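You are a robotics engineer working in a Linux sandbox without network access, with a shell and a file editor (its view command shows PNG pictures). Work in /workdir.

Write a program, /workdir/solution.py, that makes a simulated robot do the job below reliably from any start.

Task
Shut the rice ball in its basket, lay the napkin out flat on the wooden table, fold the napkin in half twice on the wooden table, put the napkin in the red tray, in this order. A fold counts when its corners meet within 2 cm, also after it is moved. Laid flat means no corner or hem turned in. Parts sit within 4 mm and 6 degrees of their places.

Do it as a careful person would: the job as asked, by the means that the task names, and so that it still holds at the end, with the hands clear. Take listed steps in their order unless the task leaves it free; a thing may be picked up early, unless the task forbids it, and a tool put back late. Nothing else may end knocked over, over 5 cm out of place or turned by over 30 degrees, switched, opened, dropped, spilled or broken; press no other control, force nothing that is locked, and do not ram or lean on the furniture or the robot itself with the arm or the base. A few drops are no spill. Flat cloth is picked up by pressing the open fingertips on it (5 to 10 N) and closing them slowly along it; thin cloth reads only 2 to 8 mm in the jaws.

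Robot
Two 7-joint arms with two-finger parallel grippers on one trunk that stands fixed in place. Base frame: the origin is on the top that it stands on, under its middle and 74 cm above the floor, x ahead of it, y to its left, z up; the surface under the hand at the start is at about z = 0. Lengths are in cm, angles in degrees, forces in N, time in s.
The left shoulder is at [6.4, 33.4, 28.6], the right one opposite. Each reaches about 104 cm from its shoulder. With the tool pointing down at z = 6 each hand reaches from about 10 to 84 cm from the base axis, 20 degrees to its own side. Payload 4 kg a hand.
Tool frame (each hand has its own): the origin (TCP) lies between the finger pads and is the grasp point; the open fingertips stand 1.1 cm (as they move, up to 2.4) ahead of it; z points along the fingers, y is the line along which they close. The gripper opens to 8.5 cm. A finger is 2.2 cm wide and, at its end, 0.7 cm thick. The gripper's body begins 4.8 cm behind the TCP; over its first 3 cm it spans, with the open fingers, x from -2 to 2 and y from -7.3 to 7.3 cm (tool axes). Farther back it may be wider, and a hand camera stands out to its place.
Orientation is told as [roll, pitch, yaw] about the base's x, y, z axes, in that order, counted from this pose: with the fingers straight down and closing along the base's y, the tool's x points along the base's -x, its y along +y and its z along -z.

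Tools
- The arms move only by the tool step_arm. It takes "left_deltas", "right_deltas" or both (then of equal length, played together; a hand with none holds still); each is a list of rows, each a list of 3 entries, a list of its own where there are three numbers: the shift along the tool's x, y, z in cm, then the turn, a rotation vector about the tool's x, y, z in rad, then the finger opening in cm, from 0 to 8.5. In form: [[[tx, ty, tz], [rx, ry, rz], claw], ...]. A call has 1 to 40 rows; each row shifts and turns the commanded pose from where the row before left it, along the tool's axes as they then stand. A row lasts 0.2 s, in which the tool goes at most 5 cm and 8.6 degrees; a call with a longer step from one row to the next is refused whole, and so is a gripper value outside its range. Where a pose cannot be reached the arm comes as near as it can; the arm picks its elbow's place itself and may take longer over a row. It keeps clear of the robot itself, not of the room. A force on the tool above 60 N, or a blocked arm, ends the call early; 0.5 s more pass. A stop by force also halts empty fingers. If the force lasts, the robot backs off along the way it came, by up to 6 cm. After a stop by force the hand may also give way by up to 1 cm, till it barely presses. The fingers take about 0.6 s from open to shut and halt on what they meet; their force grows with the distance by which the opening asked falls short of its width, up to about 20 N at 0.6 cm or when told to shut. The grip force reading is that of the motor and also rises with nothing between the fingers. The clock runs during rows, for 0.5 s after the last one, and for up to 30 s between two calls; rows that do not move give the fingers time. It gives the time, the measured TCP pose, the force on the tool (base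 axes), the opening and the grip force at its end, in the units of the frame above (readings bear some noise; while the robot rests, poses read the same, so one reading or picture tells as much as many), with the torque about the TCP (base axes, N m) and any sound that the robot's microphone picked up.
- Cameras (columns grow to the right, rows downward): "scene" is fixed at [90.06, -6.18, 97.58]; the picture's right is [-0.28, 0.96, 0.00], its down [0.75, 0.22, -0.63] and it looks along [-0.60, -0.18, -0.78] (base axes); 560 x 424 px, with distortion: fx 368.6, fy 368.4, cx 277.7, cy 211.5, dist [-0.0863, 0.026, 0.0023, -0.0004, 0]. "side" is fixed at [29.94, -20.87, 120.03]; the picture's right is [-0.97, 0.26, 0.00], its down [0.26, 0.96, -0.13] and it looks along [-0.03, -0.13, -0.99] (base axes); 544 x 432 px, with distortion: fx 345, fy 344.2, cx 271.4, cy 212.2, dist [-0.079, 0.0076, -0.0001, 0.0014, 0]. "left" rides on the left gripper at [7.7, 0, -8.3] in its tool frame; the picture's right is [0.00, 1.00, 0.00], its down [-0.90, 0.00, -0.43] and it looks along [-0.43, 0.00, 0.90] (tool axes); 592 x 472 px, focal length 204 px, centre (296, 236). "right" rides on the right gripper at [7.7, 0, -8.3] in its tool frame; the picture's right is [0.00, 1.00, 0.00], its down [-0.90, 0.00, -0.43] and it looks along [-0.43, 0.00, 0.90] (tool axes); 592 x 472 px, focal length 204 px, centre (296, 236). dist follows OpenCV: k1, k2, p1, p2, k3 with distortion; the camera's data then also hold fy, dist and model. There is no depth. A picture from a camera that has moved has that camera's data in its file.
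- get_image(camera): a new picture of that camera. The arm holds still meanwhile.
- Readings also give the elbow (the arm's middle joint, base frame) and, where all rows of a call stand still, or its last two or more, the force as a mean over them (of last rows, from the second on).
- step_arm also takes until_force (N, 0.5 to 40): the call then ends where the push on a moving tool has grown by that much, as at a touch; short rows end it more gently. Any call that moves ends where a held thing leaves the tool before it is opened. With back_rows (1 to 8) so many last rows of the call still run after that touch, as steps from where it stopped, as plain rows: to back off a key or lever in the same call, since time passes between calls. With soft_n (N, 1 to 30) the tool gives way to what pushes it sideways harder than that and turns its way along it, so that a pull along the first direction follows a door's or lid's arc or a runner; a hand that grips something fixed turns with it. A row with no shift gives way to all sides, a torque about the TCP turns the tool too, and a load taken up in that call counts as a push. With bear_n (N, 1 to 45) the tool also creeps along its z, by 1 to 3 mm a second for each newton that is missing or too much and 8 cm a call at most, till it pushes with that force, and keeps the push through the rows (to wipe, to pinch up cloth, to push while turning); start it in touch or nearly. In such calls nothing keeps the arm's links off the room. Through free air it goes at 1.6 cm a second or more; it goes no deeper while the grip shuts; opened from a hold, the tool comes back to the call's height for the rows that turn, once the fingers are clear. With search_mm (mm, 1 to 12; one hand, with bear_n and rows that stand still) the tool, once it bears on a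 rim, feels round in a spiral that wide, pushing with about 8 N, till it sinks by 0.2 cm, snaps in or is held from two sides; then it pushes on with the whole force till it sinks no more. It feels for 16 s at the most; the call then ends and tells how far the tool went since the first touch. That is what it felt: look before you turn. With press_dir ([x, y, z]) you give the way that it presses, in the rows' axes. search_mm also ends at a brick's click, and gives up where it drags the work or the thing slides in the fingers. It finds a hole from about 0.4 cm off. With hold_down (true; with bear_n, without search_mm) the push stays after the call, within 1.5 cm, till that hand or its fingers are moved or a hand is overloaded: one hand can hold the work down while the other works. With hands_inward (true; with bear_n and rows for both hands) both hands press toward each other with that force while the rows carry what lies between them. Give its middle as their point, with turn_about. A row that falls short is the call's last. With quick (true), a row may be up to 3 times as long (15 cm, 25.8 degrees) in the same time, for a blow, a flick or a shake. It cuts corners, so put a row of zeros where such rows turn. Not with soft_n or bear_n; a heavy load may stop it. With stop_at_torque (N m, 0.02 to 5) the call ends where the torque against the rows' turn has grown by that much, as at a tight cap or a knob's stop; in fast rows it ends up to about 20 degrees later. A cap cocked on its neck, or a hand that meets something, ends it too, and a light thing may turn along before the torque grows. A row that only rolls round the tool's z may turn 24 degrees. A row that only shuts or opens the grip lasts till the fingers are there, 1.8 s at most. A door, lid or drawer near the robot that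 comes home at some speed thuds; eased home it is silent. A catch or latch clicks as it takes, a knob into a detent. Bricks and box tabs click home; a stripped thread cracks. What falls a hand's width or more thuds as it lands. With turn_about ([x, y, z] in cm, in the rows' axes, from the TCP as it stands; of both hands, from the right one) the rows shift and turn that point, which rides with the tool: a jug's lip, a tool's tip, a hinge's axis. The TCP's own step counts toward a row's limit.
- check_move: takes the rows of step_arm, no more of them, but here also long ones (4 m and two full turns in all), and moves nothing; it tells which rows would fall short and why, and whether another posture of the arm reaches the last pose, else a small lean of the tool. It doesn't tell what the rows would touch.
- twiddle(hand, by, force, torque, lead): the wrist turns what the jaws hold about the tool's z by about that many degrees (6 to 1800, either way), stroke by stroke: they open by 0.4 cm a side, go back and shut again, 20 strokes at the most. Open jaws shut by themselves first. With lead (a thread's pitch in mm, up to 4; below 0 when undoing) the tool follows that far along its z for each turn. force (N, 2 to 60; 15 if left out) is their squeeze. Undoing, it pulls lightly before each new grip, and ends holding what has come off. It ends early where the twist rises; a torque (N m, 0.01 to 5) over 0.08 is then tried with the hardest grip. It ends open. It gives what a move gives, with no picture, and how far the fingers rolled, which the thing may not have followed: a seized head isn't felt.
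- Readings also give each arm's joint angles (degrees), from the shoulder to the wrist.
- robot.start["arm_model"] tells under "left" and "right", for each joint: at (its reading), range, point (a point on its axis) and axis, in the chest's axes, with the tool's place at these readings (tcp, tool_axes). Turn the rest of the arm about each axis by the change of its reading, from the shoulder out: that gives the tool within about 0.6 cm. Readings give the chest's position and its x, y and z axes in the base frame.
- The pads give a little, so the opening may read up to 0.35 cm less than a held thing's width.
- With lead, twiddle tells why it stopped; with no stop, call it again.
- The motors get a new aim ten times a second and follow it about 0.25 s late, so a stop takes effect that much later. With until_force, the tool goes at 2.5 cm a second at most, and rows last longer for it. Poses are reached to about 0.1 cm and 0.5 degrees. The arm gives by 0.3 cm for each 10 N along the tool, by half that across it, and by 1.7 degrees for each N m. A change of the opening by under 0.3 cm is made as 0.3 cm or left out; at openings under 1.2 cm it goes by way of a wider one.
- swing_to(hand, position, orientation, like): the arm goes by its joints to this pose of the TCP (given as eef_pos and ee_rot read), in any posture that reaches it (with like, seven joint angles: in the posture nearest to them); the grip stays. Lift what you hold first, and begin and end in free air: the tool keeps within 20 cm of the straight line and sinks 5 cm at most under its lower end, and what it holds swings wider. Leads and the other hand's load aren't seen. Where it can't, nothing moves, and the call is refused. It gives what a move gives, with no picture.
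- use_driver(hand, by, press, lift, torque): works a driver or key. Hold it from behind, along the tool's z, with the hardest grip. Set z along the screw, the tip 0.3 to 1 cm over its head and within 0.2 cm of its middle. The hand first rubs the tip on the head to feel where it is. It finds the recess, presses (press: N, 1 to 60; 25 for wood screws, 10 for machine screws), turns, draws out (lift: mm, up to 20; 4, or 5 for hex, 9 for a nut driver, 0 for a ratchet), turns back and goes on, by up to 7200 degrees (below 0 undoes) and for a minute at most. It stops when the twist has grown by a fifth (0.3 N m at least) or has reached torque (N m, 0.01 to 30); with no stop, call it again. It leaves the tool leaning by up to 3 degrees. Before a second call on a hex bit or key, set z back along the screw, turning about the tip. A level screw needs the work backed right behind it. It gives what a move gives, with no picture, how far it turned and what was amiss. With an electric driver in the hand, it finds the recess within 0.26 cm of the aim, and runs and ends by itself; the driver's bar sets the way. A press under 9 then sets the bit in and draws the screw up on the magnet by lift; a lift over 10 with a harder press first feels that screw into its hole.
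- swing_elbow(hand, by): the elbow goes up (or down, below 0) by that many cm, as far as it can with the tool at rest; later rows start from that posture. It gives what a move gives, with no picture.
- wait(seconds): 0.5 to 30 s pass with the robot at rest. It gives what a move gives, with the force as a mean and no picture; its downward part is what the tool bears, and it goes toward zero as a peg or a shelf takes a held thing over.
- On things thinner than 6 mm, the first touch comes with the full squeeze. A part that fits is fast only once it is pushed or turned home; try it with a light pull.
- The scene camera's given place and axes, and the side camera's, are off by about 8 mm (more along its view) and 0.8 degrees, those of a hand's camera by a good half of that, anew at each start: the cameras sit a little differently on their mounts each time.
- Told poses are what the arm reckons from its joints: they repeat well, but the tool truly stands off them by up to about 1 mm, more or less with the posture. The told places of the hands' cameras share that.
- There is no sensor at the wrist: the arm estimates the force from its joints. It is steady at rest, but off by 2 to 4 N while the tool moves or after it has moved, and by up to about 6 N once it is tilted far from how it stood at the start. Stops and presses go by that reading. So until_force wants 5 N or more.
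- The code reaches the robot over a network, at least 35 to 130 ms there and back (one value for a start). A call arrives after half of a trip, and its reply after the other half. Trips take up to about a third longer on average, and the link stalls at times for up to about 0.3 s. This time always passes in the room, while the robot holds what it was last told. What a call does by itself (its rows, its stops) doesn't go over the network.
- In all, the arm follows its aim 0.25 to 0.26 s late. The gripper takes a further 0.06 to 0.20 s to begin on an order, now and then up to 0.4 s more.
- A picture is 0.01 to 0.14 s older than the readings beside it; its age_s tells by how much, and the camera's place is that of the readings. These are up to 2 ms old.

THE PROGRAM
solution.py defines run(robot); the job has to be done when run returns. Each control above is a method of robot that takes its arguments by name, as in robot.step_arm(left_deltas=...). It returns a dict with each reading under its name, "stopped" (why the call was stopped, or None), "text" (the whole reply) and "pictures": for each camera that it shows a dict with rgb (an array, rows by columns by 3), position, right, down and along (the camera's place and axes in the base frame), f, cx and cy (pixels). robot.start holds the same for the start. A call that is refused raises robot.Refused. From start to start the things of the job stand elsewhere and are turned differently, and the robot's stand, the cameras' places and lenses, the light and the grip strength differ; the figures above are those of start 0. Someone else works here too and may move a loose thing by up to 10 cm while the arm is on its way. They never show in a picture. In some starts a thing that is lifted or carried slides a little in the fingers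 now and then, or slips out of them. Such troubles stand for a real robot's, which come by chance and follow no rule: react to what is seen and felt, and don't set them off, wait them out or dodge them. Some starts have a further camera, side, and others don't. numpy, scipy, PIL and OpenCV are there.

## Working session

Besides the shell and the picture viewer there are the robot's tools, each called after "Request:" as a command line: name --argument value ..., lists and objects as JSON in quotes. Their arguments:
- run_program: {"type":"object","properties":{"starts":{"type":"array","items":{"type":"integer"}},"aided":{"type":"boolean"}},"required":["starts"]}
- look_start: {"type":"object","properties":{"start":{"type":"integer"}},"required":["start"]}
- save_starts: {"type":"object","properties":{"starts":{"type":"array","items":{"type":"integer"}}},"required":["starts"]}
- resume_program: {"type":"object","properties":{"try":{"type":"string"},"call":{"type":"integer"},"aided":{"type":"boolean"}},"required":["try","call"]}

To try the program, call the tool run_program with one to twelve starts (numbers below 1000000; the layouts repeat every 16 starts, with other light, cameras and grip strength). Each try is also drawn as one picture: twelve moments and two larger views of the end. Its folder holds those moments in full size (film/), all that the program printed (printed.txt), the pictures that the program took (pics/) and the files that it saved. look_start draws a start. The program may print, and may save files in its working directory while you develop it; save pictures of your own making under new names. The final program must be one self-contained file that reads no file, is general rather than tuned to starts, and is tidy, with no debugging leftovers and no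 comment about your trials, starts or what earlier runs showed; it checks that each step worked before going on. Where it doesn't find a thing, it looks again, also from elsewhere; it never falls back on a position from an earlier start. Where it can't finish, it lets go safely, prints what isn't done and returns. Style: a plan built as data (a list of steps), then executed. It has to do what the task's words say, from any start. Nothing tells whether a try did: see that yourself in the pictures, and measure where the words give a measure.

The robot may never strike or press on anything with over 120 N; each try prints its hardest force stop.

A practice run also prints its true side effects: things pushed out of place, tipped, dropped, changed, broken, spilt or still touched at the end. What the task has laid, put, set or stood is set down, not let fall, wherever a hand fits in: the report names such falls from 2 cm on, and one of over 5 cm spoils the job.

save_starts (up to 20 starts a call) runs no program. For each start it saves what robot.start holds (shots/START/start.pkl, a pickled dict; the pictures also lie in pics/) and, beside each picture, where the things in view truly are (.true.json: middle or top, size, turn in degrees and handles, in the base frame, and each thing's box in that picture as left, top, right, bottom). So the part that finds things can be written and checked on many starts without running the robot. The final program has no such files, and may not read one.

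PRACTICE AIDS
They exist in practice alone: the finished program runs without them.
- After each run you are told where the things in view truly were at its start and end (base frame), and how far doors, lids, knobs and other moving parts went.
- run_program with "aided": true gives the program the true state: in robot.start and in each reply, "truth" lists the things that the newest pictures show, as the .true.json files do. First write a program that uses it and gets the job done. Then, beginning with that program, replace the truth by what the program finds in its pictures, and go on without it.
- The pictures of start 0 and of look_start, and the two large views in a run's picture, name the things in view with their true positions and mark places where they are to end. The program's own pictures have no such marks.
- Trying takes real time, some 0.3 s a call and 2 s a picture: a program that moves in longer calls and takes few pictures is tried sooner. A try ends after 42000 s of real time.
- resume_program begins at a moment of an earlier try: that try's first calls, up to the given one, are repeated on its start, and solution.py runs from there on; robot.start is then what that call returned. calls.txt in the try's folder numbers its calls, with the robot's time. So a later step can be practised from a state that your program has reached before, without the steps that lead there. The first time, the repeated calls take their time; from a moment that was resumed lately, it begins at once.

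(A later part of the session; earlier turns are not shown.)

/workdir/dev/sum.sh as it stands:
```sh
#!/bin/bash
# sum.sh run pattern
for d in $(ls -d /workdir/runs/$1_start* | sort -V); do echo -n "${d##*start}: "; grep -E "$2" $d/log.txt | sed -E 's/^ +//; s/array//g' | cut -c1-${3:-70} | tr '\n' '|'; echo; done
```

```bash
cd /workdir && cat src/35_cloth_view.py src/36_weave_view.py src/80_folds.py src/90_plan.py src/60_job.py
```

```text
# ---------------------------------------------------------------- seeing the napkin

NAPKIN = 35.0            # side of the napkin
CHECK = NAPKIN / 20      # side of one of its checks

# u and v run along the two edges; match tells how well the checks fit a true corner that lies
# flat, and blue which of the two edges has a blue stripe along it.
Corner = namedtuple("Corner", "tip u v match blue")


class Cloth:
    """The napkin as one top view shows it."""

    def __init__(self, view, mask):
        self.view, self.mask = view, mask
        self.outline = view.outline(mask)
        self.area = mask.sum() * view.step ** 2
        self.middle = view.grid[mask].mean(0)
        self.depth = view.distance_from(~mask)
        self.corners = sorted(self.find_corners(), key=lambda c: -c.match)

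    @classmethod
    def find(cls, view, allowed):
        """The blue checks and the pale ones among them, told from the wood by their colour."""
        usable = view.seen & allowed
        lit = usable & (view.light > 45)
        if lit.sum() < 500:
            return None
        wood = np.percentile(view.warmth[lit], 85)
        blue = view.morph(usable & (view.warmth < wood - 0.95) & (view.rgb[..., 2] > 45), cv2.MORPH_OPEN, 0.2)
        if blue.sum() * view.step ** 2 < 12.0:
            return None
        away = view.distance_from(blue)
        core = view.morph(blue, cv2.MORPH_CLOSE, 2.0)
        white = np.percentile(view.warmth[core], 85)
        around = (lit & (away > 3.5) & (away < 8.0) & (abs(view.warmth - wood) < 0.3)).astype(np.float32)
        window = (int(20 / view.step),) * 2
        local = (cv2.blur(view.warmth * around, window) + 1e-3 * wood) / (cv2.blur(around, window) + 1e-3)
        bright = view.light > 0.3 * np.percentile(view.light[core], 85)
        pale = usable & (view.warmth < (white + local) / 2) & (away < 3.2) & (bright | core)
        mask = filled_part(view.morph(pale, cv2.MORPH_OPEN, 0.2), blue)
        return cls(view, mask) if mask.sum() * view.step ** 2 > 60.0 else None

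    def inside(self, places):
        """How far inside the outline the places lie."""
        return self.view.at(self.depth, places)

    def weave(self, tip, u, v, size=5.2):
        """How well the checks fit those of a corner at tip, and which edges are blue."""
        a, b = np.meshgrid(*[np.arange(0.3, size, 0.2)] * 2, indexing="ij")
        seen = -self.view.at(self.view.warmth, tip + a[..., None] * u + b[..., None] * v)
        seen = unit(seen - seen.mean())
        fits = []
        for blue in ((0, 0), (0, 1), (1, 0), (1, 1)):
            p, q = (b // CHECK + blue[0]) % 2, (a // CHECK + blue[1]) % 2
            model = 0.25 * (p + q) + 0.5 * p * q
            fits.append((float((unit(model - model.mean()) * seen).sum()), blue))
        return max(fits)

    def find_corners(self):
        line, count = self.outline, len(self.outline)
        ahead, behind = np.roll(line, -25, 0) - line, line - np.roll(line, 25, 0)
        turn = np.degrees(np.arctan2(cross(behind, ahead), (behind * ahead).sum(1)))
        for i in np.flatnonzero((turn > 45) & (turn == maximum_filter1d(turn, 31, mode="wrap"))):
            a, u = fit_line(line[(i + np.arange(6, 50)) % count])
            b, v = fit_line(line[(i - np.arange(6, 50)) % count])
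            angle = np.degrees(np.arctan2(cross(u, v), u @ v))
            if 25 < angle < 140:
                tip = a + u * cross(b - a, v) / cross(u, v)
                tip = tip if dist(tip, line[i]) < 1.0 else line[i]
                match, blue = self.weave(tip, u, v)
                yield Corner(tip, u, v, match - max(0.0, abs(angle - 90) - 28) / 100, blue)

    def quad(self):
        """The four points of the outline that span the most, anticlockwise."""
        points = self.outline[::2]
        hull = points[np.sort(cv2.convexHull(points.astype(np.float32), returnPoints=False)[:, 0])]
        across = hull[None] - hull[:, None]
        sides = cross(across[:, :, None], across[:, None, :])
        i, k = np.unravel_index(np.argmax(sides.max(2) - sides.min(2)), sides.shape[:2])
        return hull[[i, sides[i, k].argmin(), k, sides[i, k].argmax()]]

    def corner_at(self, point, within=1.5):
        near = [c for c in self.corners if dist(c.tip, point) < within]
        return near[0] if near else None


class Weave:
    """The lattice of blue checks on the napkin's top layer; it maps the table to the cloth and back.

    Cloth coordinates are in cm, the first running roughly along x and the second along y.
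    """

    def __init__(self, cloth):
        self.cloth = cloth
        view = cloth.view
        blue = (view.warmth < np.mean(np.percentile(view.warmth[cloth.mask], [10, 50]))) & cloth.mask
        _, _, stats, middles = cv2.connectedComponentsWithStats(view.morph(blue, cv2.MORPH_OPEN, 0.3).astype(np.uint8))
        size = stats[:, cv2.CC_STAT_AREA] * (view.step / CHECK) ** 2
        self.places, self.marks = self.chain(view.place(middles[(size > 0.4) & (size < 1.5)]))

    @staticmethod
    def chain(spots):
        """Numbers the spots from the middle outward, each by its step from a neighbour."""
        steps = (spots[:, None] - spots[None]).reshape(-1, 2) @ [1.0, 1.0j]
        steps = steps[abs(abs(steps) - 2 * CHECK) < 0.5]
        if len(steps) < 8:
            return np.zeros((0, 2)), np.zeros((0, 2))
        first = toward(np.degrees(np.angle((steps ** 4).sum())) / 4)
        frame = 2 * CHECK * np.array([first, left_of(first)])
        found = {(0, 0): int(np.linalg.norm(spots - spots.mean(0), axis=1).argmin())}
        queue = [(0, 0)]
        for i, k in queue:
            for step in ((1, 0), (0, 1), (-1, 0), (0, -1)):
                cell = (i + step[0], k + step[1])
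                off = np.linalg.norm(spots - spots[found[i, k]] - step @ frame, axis=1)
                if cell not in found and off.min() < 0.9 and off.argmin() not in found.values():
                    found[cell] = int(off.argmin())
                    queue.append(cell)
        return spots[list(found.values())], 2 * CHECK * np.array(list(found), float)

    @staticmethod
    def carry(points, source, target):
        """Maps points by the affine map that fits the pairs nearest to each."""
        offset = source[None] - np.atleast_2d(points)[:, None]
        far = (offset ** 2).sum(-1)
        weight = np.exp((far.min(1, keepdims=True) - far) / 18.0) + 1e-4
        design = np.concatenate([np.ones(far.shape + (1,)), offset], -1)
        weighted = (design * weight[..., None]).transpose(0, 2, 1)
        fit = np.linalg.solve(weighted @ design + 1e-6 * np.eye(3), weighted @ target)
        return fit[:, 0].reshape(np.shape(points))

    def on_table(self, marks):
        return self.carry(marks, self.marks, self.places)

    def on_cloth(self, places):
        return self.carry(places, self.places, self.marks)

    def spread_out(self):
        """Whether all of the napkin shows: every blue check, and every corner and hem around them."""
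        if len(self.marks) < 90 or not np.allclose(np.ptp(self.marks, axis=0), NAPKIN - 2 * CHECK):
            return False
        low = self.marks.min(0) - CHECK / 2
        seen = np.percentile(self.on_cloth(self.cloth.outline[::3]), [10, 90], axis=0).mean(0)
        middle = low + NAPKIN / 2 - CHECK * (seen < low + (NAPKIN - CHECK) / 2)
        reach = NAPKIN / 2 - 0.6
        hem = np.c_[np.linspace(-reach, reach, 21), np.full(21, reach)]
        border = np.vstack([hem, -hem, hem[:, ::-1], -hem[:, ::-1]])
        return bool(self.cloth.inside(self.on_table(middle + border)).min() > 0.0)

    def middle_line(self, inset):
        """The ends of the line between two rows of checks that halves the napkin, the rear one first."""
        outline = self.on_cloth(self.cloth.outline[::3])
        across = (np.round(np.percentile(outline[:, 1], [8, 92]).mean() / CHECK - 0.5) + 0.5) * CHECK
        along = outline[abs(outline[:, 1] - across) < 2.5, 0]
        return self.on_table(np.array([[along.min() + inset, across], [along.max() - inset, across]]))


def crease_offset(picture, at, nearest):
    """The step from the jaws' middle to the border between two rows of checks.

    The checks are read on both sides of the jaws, from nearest outward, so that it
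    works over the flat cloth and on a ridge that has been pinched up alike.
    """
    view = TopView(picture, at.tips, 7.0, step=0.05)
    across = unit(at.axes[:2, 1])
    strip = at.tips[:2] - np.outer(np.arange(0.0, 1.2, 0.1), toward(at.yaw))
    waves = 1.0
    for side in (1, -1):
        steps = side * (nearest + np.arange(0.025, 2 * CHECK, 0.05))
        shade = view.at(view.warmth, strip[:, None] + np.outer(steps, across)).mean(0)
        waves = waves * (shade @ np.exp(1j * np.pi * steps / CHECK))
    return across * np.angle(-waves) * CHECK / (2 * np.pi)


# ---------------------------------------------------------------- folding the napkin and putting it away

def ends_of(cloth):
    """The rear and the front pair of the outline's four corners, the left one of each first."""
    corners = sorted(cloth.quad(), key=lambda p: p[0])
    return [np.array(sorted(pair, key=lambda p: -p[1])) for pair in (corners[:2], corners[2:])]


def measures(cloth, lengths, widths):
    """Whether the outline is a quadrangle with its sides along x and along y within these ranges."""
    if cloth is None:
        return False
    rear, front = ends_of(cloth)
    along, across = np.linalg.norm(front - rear, axis=1), [dist(*rear), dist(*front)]
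    log('   SIDES', along, np.array(across), 'fill %.3f' % (cloth.area / np.mean(along) / np.mean(across))); mismatch('')  #DEV
    return (lengths[0] < min(along) and max(along) < lengths[1] and widths[0] < min(across) and max(across) < widths[1]
            and 0.93 < cloth.area / np.mean(along) / np.mean(across) < 1.07)


def pinch_middle_line(job):
    """Pinches up both ends of the line that is to be the crease; tells whether both pinches sit on it."""
    rig = job.rig
    ends = Weave(job.cloth).middle_line(2.0)
    line = heading(ends[1] - ends[0])
    grips = {h: rig.reachable(h, end, 0.0, rig.pick_yaw(h, end, line)) for h, end in zip(HANDS, ends)}
    hover(rig, grips, FINE.opening)
    for hand in HANDS:
        at = rig.pose(hand)
        offset = crease_offset(rig.picture(hand), at, 0.0)
        log('   HOVER', hand, offset)  #DEV
        grips[hand] = at.shifted(offset).at_height(grips[hand].p[2])
    pinch(rig, grips, FINE)
    errors = [np.linalg.norm(crease_offset(rig.picture(h), rig.pose(h), 1.6)) for h in HANDS]
    log('   ERR', np.array(errors) * 10)  #DEV
    if max(errors) < 0.4 and all(EMPTY < rig.gap(h) < 0.6 for h in HANDS):
        return True
    rig.fingers(HANDS, [3.0])
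    rig.rise(HANDS, 4.0)
    stroke(rig, {h: g.shifted((0.0, -11.0)) for h, g in grips.items()}, (0.0, -5.0))
    return False


def fold_once(job):
    """Lifts the napkin by its middle line, so that the halves hang together, and lays it down to the right."""
    rig = job.rig
    for _ in range(4):
        if pinch_middle_line(job):
            break
        cloth = job.view_cloth(job.cloth.middle, 43.0, 26.0)
        if cloth is None or cloth.area < 0.9 * NAPKIN ** 2 or len(Weave(cloth).marks) < 70:
            return False
    else:
        return False
    pair = Pair(rig)
    start = np.array([job.table.front - 22.5, 4.5])
    pair.hang(start, (NAPKIN - FINE.opening) / 2 + 2.4, 0.0, pair.width + 0.3)
    rig.wait(1.0)
    pair.lay(-1, 24.0, 0.4, speed=2.2)
    rig.fingers(HANDS, [1.5])
    rig.sweep({h: [rig.pose(h).shifted((0.0, -ahead), up) for ahead, up in ((1.5, 1.5), (3.0, 5.0), (3.0, 12.0))]
               for h in HANDS}, 2.5, gap=2.5)
    return measures(job.view_cloth(start - (0.0, 15.0), 42.0, 24.0, 0.2), (33.5, 36.2), (16.0, 18.4))


def fold_again(job):
    """Takes the rear edge by its middle, carries it over to the front edge and brushes it down."""
    rig, hand = job.rig, "left"
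    rear, front = (ends.mean(0) for ends in ends_of(job.cloth))
    way, outside = unit(front - rear), 0.4
    spot = rear + way * (EDGE.opening / 2 - outside)
    grip = rig.reachable(hand, spot, 0.0, rig.pick_yaw(hand, spot, heading(way) + 90.0, later=[front]))
    job.rest("right")
    hover(rig, {hand: grip}, EDGE.opening, 10.0)
    cloth = job.cloth_below(hand, 0.2)
    edge = cloth.outline[np.linalg.norm(cloth.outline - rear, axis=1) < 2.0] if cloth else []
    if len(edge) < 20:
        return False
    log('   EDGE', rear, float((edge.mean(0) - rear) @ way))  #DEV
    grip = grip.shifted(way * ((edge.mean(0) - rear) @ way))
    pinch(rig, {hand: grip}, EDGE, {hand: way * EDGE.opening / 2})
    held, carry = rig.pose(hand), NAPKIN - 2 * (EDGE.opening - outside)

    def along(gone, height):
        return tip_pose(held.tips[:2] + way * gone, height, held.yaw, held.lean)

    arc = ((0.02, 2.0), (0.15, 5.6), (0.5, 8.0), (0.85, 5.6), (1.0, 2.5), (1.0, 0.9))
    rig.go(hand, *[along(carry * share, height) for share, height in arc], speed=2.0)
    nap('down')  #DEV
    rig.fingers([hand], np.linspace(1.3, 3.0, 4))
    nap('opened')  #DEV
    rig.go(hand, along(carry + 6.0, 1.2), speed=1.0)
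    nap('swept'); mismatch('swept')  #DEV
    aside = left_of(way) * (NAPKIN / 4 - 2.0)
    rig.go(hand, along(carry + 6.0, 5.0), *[along(carry + ahead, height).shifted(aside)
                                            for ahead, height in ((-4.0, 5.0), (-4.0, 1.2))], speed=3.0)
    rig.go(hand, along(carry + 6.0, 1.0).shifted(aside), speed=1.0)
    rig.rise([hand])
    return measures(job.view_cloth(front - way * NAPKIN / 4, 30.0, 16.0, 0.3), (16.0, 18.6), (16.0, 18.6))


def put_in_tray(job):
    """Lifts the folded napkin by its two front corners and lays it into the tray, which is brought alongside."""
    rig = job.rig
    beside = Tray(np.array([min(39.0, job.table.front - 12.0), job.cloth.outline[:, 1].max() + TRAY / 2 + 4.5]), 0.0)
    if not slide_tray(job, beside, 1.5):
        raise Failed("the tray could not be brought to the napkin")
    tips = ends_of(job.cloth)[1]
    line = heading(tips[1] - tips[0])
    if not take_corners(job, {"left": (tips[0], toward(line - 45.0)), "right": (tips[1], toward(line - 135.0))}, 1, True):
        let_go(rig, HANDS)
        return False
    pair = Pair(rig)
    end = job.tray.middle + toward(job.tray.turn) * (NAPKIN / 4 - 0.3)
    pair.hang(end - toward(job.tray.turn) * 23.0, NAPKIN / 2 + 1.5, job.tray.turn - 90.0, pair.width)
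    rig.picture('scene'); log('   HELD', [rig.gap(h) for h in HANDS])  #DEV
    pair.lay(1, 23.0, TRAY_FLOOR + 0.4, speed=2.2)
    let_go(rig, HANDS)
    job.view_cloth(job.tray.middle, 30.0, 16.0, TRAY_FLOOR + 0.3, beside_tray=False)
    mismatch('tray')  #DEV
    return True


# ---------------------------------------------------------------- the plan

# A step's act tells whether it was seen to work. If not, the plan goes back to the step named
# as back, or tries the same one again, as long as tries are left.
Step = namedtuple("Step", "name act tries back", defaults=[None])

LAY_OUT = "lay the napkin out flat"
PLAN = [
    Step("find the table's edges and the tray", look_about, 2),
    Step("put the rice ball in the basket", put_ball_in_basket, 6),
    Step("put the lid on the basket", shut_basket, 6),
    Step("slide the tray aside", make_room, 2),
    Step(LAY_OUT, lay_out, 12),
    Step("fold the napkin in half", fold_once, 3, LAY_OUT),
    Step("fold the napkin in half again", fold_again, 3, LAY_OUT),
    Step("put the napkin in the tray", put_in_tray, 3),
    Step("slide the tray back", return_tray, 2),
]


def withdraw(job):
    """Sets down whatever is held, returns the tray and takes both hands clear."""
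    rig = job.rig
    if rig.gap("right") > max(1.5, rig.asked["right"] + 0.05):
        set_down(rig, "right")
    drop_cloth(rig)
    return_tray(job)


def run(robot):
    robot = Spy(robot); log('LAYOUT', layout() if 'rice basket' in TRUTH else None)  #DEV
    job, names = Job(robot), [step.name for step in PLAN]
    left, index = [step.tries for step in PLAN], 0
    try:
        while index < len(PLAN):
            step = PLAN[index]
            if not left[index]:
                raise Failed("no try is left")
            left[index] -= 1
            worked = step.act(job)
            log('STEP', step.act.__name__, worked, 't=%.0f' % job.rig.state['time_s'], 'call', robot.n); worked = verdict(job, step, worked)  #DEV
            index = index + 1 if worked else names.index(step.back or step.name)
        print("Done.")
    except (Failed, robot.Refused) as trouble:
        print("Not done (%s): %s." % (trouble, "; ".join(names[index:])))
        log('FAILED', trouble)  #DEV
        try:
            withdraw(job)
        except (Failed, robot.Refused) as trouble:
            print("The tray is not back in its place (%s)." % trouble)
    job.rig.travel_all({hand: job.rest_pose(hand) for hand in HANDS})
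    log('END', 't=%.0f' % job.rig.state['time_s'], 'real', _time.time() - robot.t0)  #DEV


# ---------------------------------------------------------------- looking about

class Job:
    """The robot, and what it has found out about the things on the table."""

    def __init__(self, robot):
        self.rig = Rig(robot)
        self.table = self.tray = self.tray_home = self.cloth = None
        self.places = {}
        self.layings = 0

    def picture_over(self, hand, xy, height, yaw=None, lean=5.0):
        self.rig.travel(hand, self.rig.look_pose(hand, xy, height, yaw, lean))
        return self.rig.picture(hand)

    def rest_pose(self, hand):
        """A place at the hand's own side, out of the other's way and view."""
        xy = (37.0, 27.0 if hand == "left" else -36.0)
        return pose(xy, 24.0, self.rig.free_yaw(hand, xy))

    def rest(self, hand):
        if dist(self.rig.pose(hand).p, self.rest_pose(hand).p) > 2.0:
            self.rig.travel(hand, self.rest_pose(hand))

    def lookouts(self):
        """Spots from above which, taken together, the right hand's camera sees the table; the nearest first."""
        front, right = self.table.front, self.table.right
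        spots = [(front - 13.0, right + 26.0), (front - 38.0, right + 18.0), (front - 20.0, right + 55.0),
                 (front - 20.0, right + 88.0)]
        return sorted(np.array(spots), key=lambda spot: dist(spot, self.rig.pose("right").p[:2]))

    def cloth_in(self, picture, centre, half, z=0.1, beside_tray=True):
        view = TopView(picture, centre, half, z)
        allowed = self.table.holds(view.grid, 1.0)
        for arm in self.rig.arms.values():
            allowed &= np.linalg.norm(view.grid - arm.base, axis=-1) > 7.0
        if beside_tray:
            allowed &= ~self.tray.covers(view.grid, 0.7)
        cloth = Cloth.find(view, allowed)
        show(cloth)  #DEV
        return cloth

    def view_cloth(self, centre, height, half, z=0.1, **options):
        """Looks down on the napkin with the right hand's camera, the left hand being out of the way."""
        rig = self.rig
        above = rig.look_pose("right", centre, height, rig.free_yaw("right", centre, 90))
        rig.travel_all({"left": self.rest_pose("left"), "right": above})
        self.cloth = self.cloth_in(rig.picture("right"), centre, half, z, **options)
        if self.cloth:
            self.places["napkin"] = self.cloth.middle
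        return self.cloth

    def cloth_below(self, hand, z=0.1):
        """The part of the napkin around the place that the hand hovers over."""
        return self.cloth_in(self.rig.picture(hand), self.rig.pose(hand).tips, 11.0, z)

    @property
    def work_place(self):
        """The middle of the clear part of the table, where the napkin is laid out."""
        return np.array([self.table.front - 20.0, min(-3.0, self.table.left - TRAY - 24.0)])


def calibrate(rig, hand):
    """Finds how the hand's camera sits on its mount, from two pictures that agree."""
    found, spot = [], rig.arms[hand].base + (26.0, -8.0)
    for shift, z in ((0.0, 13.0), (3.0, 15.0), (0.0, 18.0), (6.0, 17.0), (3.0, 22.0)):
        rig.travel(hand, pose(spot + (shift, 0.0), z, 90.0), gap=8.5)
        error = mount_error(rig.picture(hand), rig.pose(hand), rig.gap(hand))
        log('   CAL', hand, None if error is None else np.round(error * 10))  #DEV
        if error is not None:
            agreeing = [e for e in found if dist(e, error) < 0.15]
            if agreeing:
                rig.mounts[hand] += (agreeing[0] + error) / 2
                return
            found.append(error)
    if found:
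        rig.mounts[hand] += np.median(found, axis=0)


def look_about(job):
    """Calibrates both hand cameras and finds the table's edges and the tray."""
    for hand in HANDS:
        calibrate(job.rig, hand)
    for spot, height in (((40.0, 18.0), 46.0), ((44.0, 20.0), 38.0), ((40.0, 8.0), 50.0), ((46.0, 14.0), 42.0)):
        picture = job.picture_over("left", spot, height, 180.0)
        job.table = job.table or find_table(picture)
        job.tray = job.table and find_tray(picture, job.table, spot, 40.0)
        log('   TABLE', job.table and np.array(job.table) - TRUTH.get('wooden table', {}).get('top', [0, 0])[:2] - [39, 69.5])  #DEV
        if job.tray:
            return True
    return False


# ---------------------------------------------------------------- the tray

def look_at_tray(job):
    last = job.tray.middle
    for shift, height in (((2.0, -6.0), 38.0), ((4.0, -10.0), 46.0), ((4.0, -20.0), 46.0), ((10.0, -2.0), 46.0)):
        spot = np.maximum(np.minimum(last + shift, (50.0, job.table.left - 20.0)), (36.0, -12.0))
        tray = find_tray(job.picture_over("left", spot, height, 180.0), job.table, last, 32.0)
        log('   TRAY', tray and tray.middle, tray and tray.turn, TRUTH.get('red tray', {}).get('centre'), TRUTH.get('red tray', {}).get('yaw'))  #DEV
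        if tray:
            job.tray = tray
            return tray
    raise Failed("the tray is not to be seen")


def slide_tray(job, goal, within):
    """Takes the tray by its rim and slides it along the table, till it is seen to stand at the goal."""
    rig = job.rig
    if rig.pose("right").p[1] > -34.0:
        job.rest("right")
    for attempt in range(5):
        tray = look_at_tray(job)
        turn = wrap(goal.turn - tray.turn, 90.0)
        if dist(tray.middle, goal.middle) < within and abs(turn) < 4.0:
            return True
        if attempt < 4 and rig.travel("left", tray.rim_pose(6.5), gap=3.2, over=10.0):
            if rig.go("left", tray.rim_pose(3.4), speed=2.5, until_force=12.0):
                rig.fingers(["left"], [0.0, 0.0])
                if rig.gap("left") > 0.15:
                    job.tray_home = job.tray_home or tray
                    rig.go("left", Tray(goal.middle, tray.turn + turn).rim_pose(3.4), speed=3.0)
                    job.tray = goal
                rig.fingers(["left"], [2.5])
            rig.rise(["left"])
    return False


def make_room(job):
    """Slides the tray to the table's left end."""
    return slide_tray(job, Tray(np.array([job.table.front - 18.0, job.table.left - TRAY / 2 - 2.0]), 0.0), 1.5)


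def return_tray(job):
    return job.tray_home is None or slide_tray(job, job.tray_home, 1.5)
```

```bash
cd /workdir && cat src/65_basket.py; dev/sum.sh 042 "FLAT\?" 90
```

```text
# ---------------------------------------------------------------- the rice ball, the basket and its lid

BALL_GRIP = 4.6          # height of the TCP over the foot of a ball that it holds
KNOB_GRIP = 6.6          # and over the lower edge of the lid
SEEN_FROM = {"rice ball": 24.0, "lid": 26.0, "basket": 27.0}


def find_thing(name, picture, table, centre, half):
    if name == "basket":
        return find_basket(picture, table, centre, half)
    if name == "rice ball":
        return find_ball(picture, table, centre, half)
    for foot in (BOARD / 2, LID_SEAT, BASKET_RIM):
        place = find_lid(picture, table, centre, half, foot)
        if place is not None:
            return place
    return None


def locate(job, name):
    """Where a thing stands, and a picture from straight above it; it is sought all over if need be."""
    for lookout in [None] + job.lookouts():
        if lookout is not None:
            picture = job.picture_over("right", lookout, 44.0)
            seen = {thing: find_thing(thing, picture, job.table, lookout, 28.0) for thing in SEEN_FROM}
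            job.places.update({thing: place for thing, place in seen.items() if place is not None})
        place = job.places.pop(name, None)
        for _ in range(3):
            if place is None:
                break
            picture = job.picture_over("right", place, SEEN_FROM[name], lean=0.0)
            guess, place = place, find_thing(name, picture, job.table, place, 13.0)
            log('   SEEN', name, None if place is None else (place - truth_of(name)) * 10)  #DEV
            if place is not None and dist(place, guess) < 1.5:
                job.places[name] = place
                return place, picture
    raise Failed("the %s is not to be seen" % name)


def grip_yaw(job, name, wanted):
    """A heading for taking a thing: the open jaws clear of the others, and as wanted if it can be."""
    arm, now, place = job.rig.arms["right"], job.rig.pose("right").yaw, job.places[name]
    others = [p for thing, p in job.places.items() if dist(p, place) > 5.0]

    def worth(yaw):
        jaws = place + np.outer(np.linspace(-7.3, 7.3, 9), toward(yaw + 90.0))
        room = min([0.0] + [np.linalg.norm(jaws - other, axis=1).min() - 7.0 for other in others])
        wrist = min([30.0] + [arm.wrist_room(pose(p, 5.0, yaw)) for p in (place, job.places.get("basket", place))])
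        askew = 0.0 if wanted is None else abs(wrap(yaw - wanted, 180.0))
        return 50.0 * room + 10.0 * wrist - askew - 0.05 * abs(yaw - now)

    return max(np.arange(-90.0, 400.0, 5.0), key=worth)


def reach_for(job, name, grip, opening):
    """Lowers the open jaws round a thing, if it is still there; tells whether they got there without a touch."""
    rig = job.rig
    rig.travel("right", grip.at_height(15.0), gap=opening)
    seen = find_thing(name, rig.picture("right"), job.table, grip.p[:2], 6.0)
    if seen is None or dist(seen, grip.p[:2]) > 1.3:
        return None
    rig.go("right", grip, speed=2.5, until_force=7.0)
    return not rig.state["stopped"]


def squeeze_ball(rig):
    """Closes the jaws in small steps till they just hold the soft ball."""
    for gap in np.arange(2 * BALL_RADIUS, 2 * BALL_RADIUS - 1.0, -0.15):
        rig.fingers(["right"], [gap + 0.45, gap, gap])
        if rig.state["right_grasp_force"] > 6.5:
            rig.wait(0.5)
            if rig.state["right_grasp_force"] > 6.0:
                return True
    return False


def set_down(rig, hand):
    """Lowers what the hand holds till it stands on something, and lets go."""
    rig.go(hand, rig.pose(hand).at_height(SHUT_TIP + 1.0), speed=2.5, until_force=6.0)
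    rig.fingers([hand], [min(8.5, rig.gap(hand) + 0.6)] * 2)
    rig.rise([hand], 12.0)


def ball_in_basket(job):
    basket, picture = locate(job, "basket")
    ball = find_ball(picture, job.table, basket, 7.0, BASKET_FLOOR)
    return ball is not None and dist(ball, basket) < 1.8


def put_ball_in_basket(job):
    rig = job.rig
    if "basket" not in job.places:
        locate(job, "basket")
    ball, picture = locate(job, "rice ball")
    share, board = board_under(picture, job.table, ball, BALL_RADIUS + 0.85)
    foot = BOARD * np.clip((share - 0.24) / 0.25, 0.0, 1.0)
    grip = pose(ball, foot + BALL_GRIP, grip_yaw(job, "rice ball", board if 0.15 < share < 0.6 else None))
    log('   BALL share', share, 'foot', float(foot), TRUTH.get('sticky rice ball', {}).get('centre'), TRUTH.get('sticky rice ball', {}).get('tilt'))  #DEV
    if not (reach_for(job, "rice ball", grip, 7.5) and squeeze_ball(rig)):
        rig.go("right", grip.at_height(15.0), gap=7.5)
        return False
    log('   GRIP', rig.asked['right'], rig.gap('right'), rig.state['right_grasp_force'])  #DEV
    rig.go("right", grip.at_height(15.5), speed=3.0)
    for _ in range(3):
        if rig.state["right_grasp_force"] < 2.5:
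            break
        over = pose(locate(job, "basket")[0], 15.5, rig.pose("right").yaw)
        rig.go("right", over, speed=3.0)
        if rig.state["right_grasp_force"] < 2.5:
            break
        # The fingers' links come to rest on the rim before the ball reaches the basket's floor.
        rig.go("right", over.at_height(BASKET_RIM + 0.7), speed=0.5, until_force=5.0)
        depth = BASKET_RIM + BALL_GRIP - rig.pose("right").p[2]
        log('   IN z', rig.pose('right').p[2], rig.state['stopped'], rig.state['right_grasp_force'])  #DEV
        if rig.state["stopped"] and depth > 1.5:
            rig.go("right", rig.pose("right").shifted(z=0.25))
            rig.fingers(["right"], [rig.gap("right") + 0.5] * 2)
            rig.go("right", over, speed=2.0)
            break
        rig.go("right", over, speed=3.0)
    else:
        rig.go("right", grip.at_height(15.5), speed=3.0)
        set_down(rig, "right")
    rig.fingers(["right"], [7.5])
    return ball_in_basket(job)


def holds_lid(rig):
    return abs(rig.gap("right") - 2 * KNOB_RADIUS) < 0.4


def basket_is_shut(job):
    basket = job.places["basket"]
    picture = job.picture_over("right", basket, 29.0, lean=0.0)
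    lid = find_lid(picture, job.table, basket, 8.0, LID_SEAT)
    log('   SHUT', None if lid is None else (lid - basket) * 10, TRUTH.get('woven lid', {}).get('centre'), TRUTH.get('woven lid', {}).get('tilt'))  #DEV
    return lid is not None and dist(lid, basket) < 1.2


def seat_lid(job):
    """Lowers the held lid onto the basket and feels it into place."""
    rig = job.rig
    over = pose(locate(job, "basket")[0], BASKET_RIM + KNOB_GRIP + 3.5, rig.pose("right").yaw)
    rig.go("right", over, over.shifted(z=-2.2), speed=3.0)
    if not holds_lid(rig):
        return False
    seated = LID_SEAT + KNOB_GRIP
    rig.go("right", over.at_height(seated - 1.8), speed=0.5, until_force=6.0)
    touched = bool(rig.state["stopped"])
    log('   SEAT', rig.pose('right').p[2], rig.state['stopped'])  #DEV
    if touched and holds_lid(rig) and rig.pose("right").p[2] > seated + 0.3:
        rig.fingers(["right"], [0.0] * 8, bear_n=8.0, search_mm=8)
        log('   SEAT search', rig.pose('right').p[2], rig.state['stopped'])  #DEV
    if touched and rig.pose("right").p[2] < seated + 1.0:
        return True
    rig.go("right", over, speed=3.0)
    return False


def shut_basket(job):
    rig = job.rig
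    lid, picture = locate(job, "lid")
    share, board = board_under(picture, job.table, lid, LID_RADIUS + 1.1)
    grip = pose(lid, KNOB_GRIP + 0.75 * BOARD * min(1.0, share / 0.12),
                grip_yaw(job, "lid", board + 90.0 if share > 0.03 else None))
    log('   LID share', share, TRUTH.get('woven lid', {}).get('centre'), TRUTH.get('woven lid', {}).get('tilt'))  #DEV
    clear = reach_for(job, "lid", grip, 5.0)
    if clear is None:
        return False
    if not clear:
        rig.go("right", rig.pose("right").shifted(z=0.4))
    rig.fingers(["right"], [0.0] * 3)
    seated = False
    if holds_lid(rig):
        rig.go("right", grip.at_height(BASKET_RIM + KNOB_GRIP + 3.5), speed=3.0)
        seated = any(holds_lid(rig) and seat_lid(job) for _ in range(3))
    if holds_lid(rig) and not seated:
        rig.go("right", grip.at_height(rig.pose("right").p[2]), speed=3.0)
        set_down(rig, "right")
    rig.fingers(["right"], [5.0] * 2)
    rig.rise(["right"], 7.0)
    return seated and basket_is_shut(job)
100: FLAT? area 0.967 marks 97 spread False off [-1.0,-1.3] 0.93|FLAT? area 0.974 marks 96 spread False off [0.5,0.2] 0.93|FLAT? area 0.986 marks 97 spread False off [-1.3,0.4] 0.95|FLAT? area 0.969 marks 93 spread False off [1.4,-0.0] 0.93|
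101: FLAT? area 0.796 marks 76 spread False off [-3.2,1.8] 0.76|FLAT? area 0.966 marks 97 spread False off [-0.2,0.0] 0.94|FLAT? area 0.979 marks 97 spread False off [-0.6,-0.5] 0.95|FLAT? area 0.948 marks 92 spread False off [0.2,-0.1] 0.92|
102: FLAT? area 0.778 marks 80 spread False off [2.9,0.9] 0.75|FLAT? area 0.432 marks 32 spread False off [7.0,-13.2] 0.42|FLAT? area 0.407 marks 34 spread False off [-5.4,-5.9] 0.40|FLAT? area 0.244 marks 19 spread False off [-6.2,-22.1] 0.23|
103: FLAT? area 0.976 marks 99 spread False off [-0.6,0.6] 0.96|FLAT? area 0.966 marks 94 spread False off [-0.5,-0.0] 0.96|FLAT? area 0.980 marks 99 spread False off [-0.6,0.3] 0.97|FLAT? area 0.978 marks 95 spread False off [-0.1,0.2] 0.94|
104: FLAT? area 0.959 marks 98 spread False off [0.1,0.2] 0.93|FLAT? area 0.969 marks 95 spread False off [-0.5,-0.1] 0.95|FLAT? area 0.972 marks 98 spread False off [0.2,0.9] 0.96|FLAT? area 0.987 marks 96 spread False off [-0.2,-0.7] 0.97|
105: FLAT? area 0.967 marks 95 spread False off [-0.6,-0.2] 0.94|FLAT? area 0.946 marks 95 spread False off [0.2,0.1] 0.92|FLAT? area 0.959 marks 86 spread False off [0.5,-0.3] 0.93|FLAT? area 0.958 marks 95 spread False off [-0.5,0.0] 0.93|
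106: FLAT? area 0.737 marks 59 spread False off [7.2,-3.1] 0.71|FLAT? area 0.765 marks 59 spread False off [5.1,-2.0] 0.73|FLAT? area 0.974 marks 98 spread False off [-0.0,0.1] 0.94|FLAT? area 0.998 marks 99 spread False off [0.2,-0.4] 0.97|
107: FLAT? area 0.962 marks 99 spread False off [-0.3,-0.4] 0.93|FLAT? area 0.999 marks 100 spread True off [-0.8,-0.1] 0.97|
108: FLAT? area 0.627 marks 56 spread False off [-8.5,-2.7] 0.60|FLAT? area 0.628 marks 56 spread False off [-8.5,-2.7] 0.60|FLAT? area 0.620 marks 60 spread False off [-8.4,-2.7] 0.59|FLAT? area 0.974 marks 100 spread False off [0.7,0.8] 0.94|
109: FLAT? area 0.343 marks 3 spread False off [-21.8,-70.1] 0.33|FLAT? area 0.593 marks 56 spread False off [-4.4,2.0] 0.57|FLAT? area 0.927 marks 95 spread False off [-1.0,1.5] 0.90|FLAT? area 0.983 marks 97 spread False off [-0.4,0.3] 0.95|
110: FLAT? area 0.466 marks 40 spread False off [2.5,-15.7] 0.45|FLAT? area 0.546 marks 52 spread False off [8.2,0.1] 0.52|FLAT? area 0.242 marks 1 spread False off [-6.3,-24.1] 0.23|FLAT? area 0.949 marks 96 spread False off [-1.2,1.2] 0.92|
111: FLAT? area 0.600 marks 57 spread False off [10.0,-2.5] 0.58|FLAT? area 0.361 marks 23 spread False off [-8.1,-1.6] 0.35|FLAT? area 0.748 marks 62 spread False off [4.5,-3.1] 0.70|FLAT? area 0.744 marks 62 spread False off [4.4,-2.7] 0.70|
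```

```bash
cd /workdir && for s in 100 103 104 105; do echo "== $s"; grep -E "NAP v|FLAT\?" runs/042_start$s/log.txt | grep -B1 "FLAT" | grep NAP | cut -c1-200; done; cat dev/draw.py dev/pm.py; ls runs/042_start100 | head -30
```

```text
== 100
   NAP v09 [[17.7,12.4,0.7],[52.7,13.3,0.2],[53.7,-19.6,1.8],[19.5,-22.2,0.2]] 0.93 top 1.80
   NAP v12 [[19.1,12.2,1.5],[53.1,14.8,0.3],[54.7,-20.5,0.6],[19.9,-20.2,0.1]] 0.93 top 1.60
   NAP v15 [[17.9,14.0,1.1],[52.5,14.4,0.1],[53.7,-19.3,1.8],[19.4,-20.8,0.1]] 0.95 top 1.80
   NAP v18 [[19.5,12.7,1.4],[52.3,12.3,0.1],[54.8,-20.4,0.6],[19.8,-18.7,0.1]] 0.93 top 1.70
== 103
   NAP v10 [[19.0,14.9,0.2],[53.6,14.6,0.8],[53.7,-18.8,1.1],[18.5,-20.5,0.1]] 0.96 top 1.50
   NAP v13 [[17.9,13.6,0.1],[52.8,14.5,0.2],[52.9,-20.8,0.8],[18.9,-20.2,0.1]] 0.96 top 1.60
   NAP v16 [[18.2,14.5,0.1],[52.9,13.8,0.1],[53.2,-19.9,1.9],[18.7,-20.9,0.1]] 0.97 top 1.90
   NAP v19 [[18.2,14.0,0.1],[52.5,15.2,0.1],[53.9,-20.2,0.9],[18.7,-19.4,0.1]] 0.94 top 1.40
== 104
   NAP v08 [[20.0,14.5,0.1],[54.1,14.1,0.7],[53.2,-20.0,1.6],[18.6,-20.4,0.4]] 0.93 top 1.60
   NAP v11 [[18.2,14.2,0.6],[52.4,14.8,0.6],[52.8,-20.7,0.4],[18.0,-19.5,0.1]] 0.95 top 1.50
   NAP v14 [[19.2,15.5,0.1],[54.3,14.1,0.4],[53.4,-20.1,1.8],[18.8,-20.1,0.1]] 0.96 top 1.80
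   NAP v17 [[17.7,13.7,0.1],[52.4,14.6,0.4],[53.0,-20.9,0.7],[17.9,-19.8,0.1]] 0.97 top 1.40
== 105
   NAP v08 [[52.7,-20.4,1.3],[52.7,14.0,0.1],[18.6,14.1,0.6],[18.6,-21.4,0.1]] 0.94 top 1.70
   NAP v11 [[52.8,-20.5,0.4],[49.5,14.4,0.1],[18.7,13.7,1.3],[18.2,-19.9,0.7]] 0.92 top 2.10
   NAP v14 [[53.8,-21.0,0.7],[53.2,13.4,0.1],[20.4,14.9,0.8],[18.9,-20.4,0.3]] 0.93 top 2.10
   NAP v17 [[52.7,-20.6,0.4],[46.4,13.0,0.1],[19.1,14.5,1.3],[17.9,-19.5,0.4]] 0.93 top 2.10
def draw(cl,extra=(),marks=()):
    t=cl.view; im=t.rgb[...,::-1].copy()
    cv2.drawContours(im,cv2.findContours(cl.mask.astype(np.uint8),cv2.RETR_EXTERNAL,cv2.CHAIN_APPROX_NONE)[0],-1,(0,255,0),1)
    I=lambda p:tuple(int(x) for x in t.pixels(p).round())
    for c in cl.corners:
        col=(255,0,255) if c.match>0.7 else (0,200,255)
        for d in (c.u,c.v): cv2.line(im,I(c.tip),I(c.tip+d*5),col,1)
        if c.match>0.45: cv2.putText(im,'%.2f'%c.match,I(c.tip+[-.5,0]),0,.55,(0,0,0),1)
    for i,c in enumerate(extra): cv2.circle(im,I(c),3,(0,0,255),-1); cv2.putText(im,str(i),I(np.array(c[:2])+[1.8,.3]),0,.6,(0,0,255),2)
    for c in marks: cv2.drawMarker(im,I(c),(0,160,0),0,12,2)
    return im
def load(f):
    import json
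    d=json.load(open(f[:-4]+'.json')); p=d.get('cam',d); p['rgb']=cv2.imread(f)[...,::-1].copy(); p['position']=np.array(p['position'])
    return p,d.get('truth'),d.get('state')
#!/usr/bin/env python3
"""pm.py out cols width files..."""
import sys,cv2,numpy as np,os
out,cols,w=sys.argv[1],int(sys.argv[2]),int(sys.argv[3])
ims=[]
h=None
for f in sys.argv[4:]:
    im=cv2.imread(f)
    if h is None: h=int(im.shape[0]*w/im.shape[1])
    im=cv2.resize(im,(w,h),interpolation=cv2.INTER_AREA if im.shape[1]>w else cv2.INTER_CUBIC)
    p=f.split('/'); lab=(p[1].split('_start')[-1]+' ' if p[0]=='runs' else '')+os.path.basename(f)[:-4]
    cv2.putText(im,lab,(3,14),0,0.5,(0,0,0),3); cv2.putText(im,lab,(3,14),0,0.5,(0,255,0),1)
    ims.append(im)
while len(ims)%cols: ims.append(np.zeros_like(ims[0]))
cv2.imwrite(out,np.vstack([np.hstack(ims[i:i+cols]) for i in range(0,len(ims),cols)]))
calls.txt
film
film.png
log.txt
p002_left.json
p002_left.png
p004_left.json
p004_left.png
p006_right.json
p006_right.png
p008_right.json
p008_right.png
p010_left.json
p010_left.png
p012_right.json
p012_right.png
p014_right.json
p014_right.png
p016_right.json
p016_right.png
p018_right.json
p018_right.png
p020_right.json
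p020_right.png
p022_right.json
p022_right.png
p033_right.json
p033_right.png
p041_right.json
p041_right.png
```

```bash
cd /workdir && python3 dev/pm.py v/a.png 4 440 runs/042_start100/v{09,12,15,18}.png runs/042_start103/v{10,13,16,19}.png runs/042_start105/v{08,11,14,17}.png
```

```text
(no output)
```

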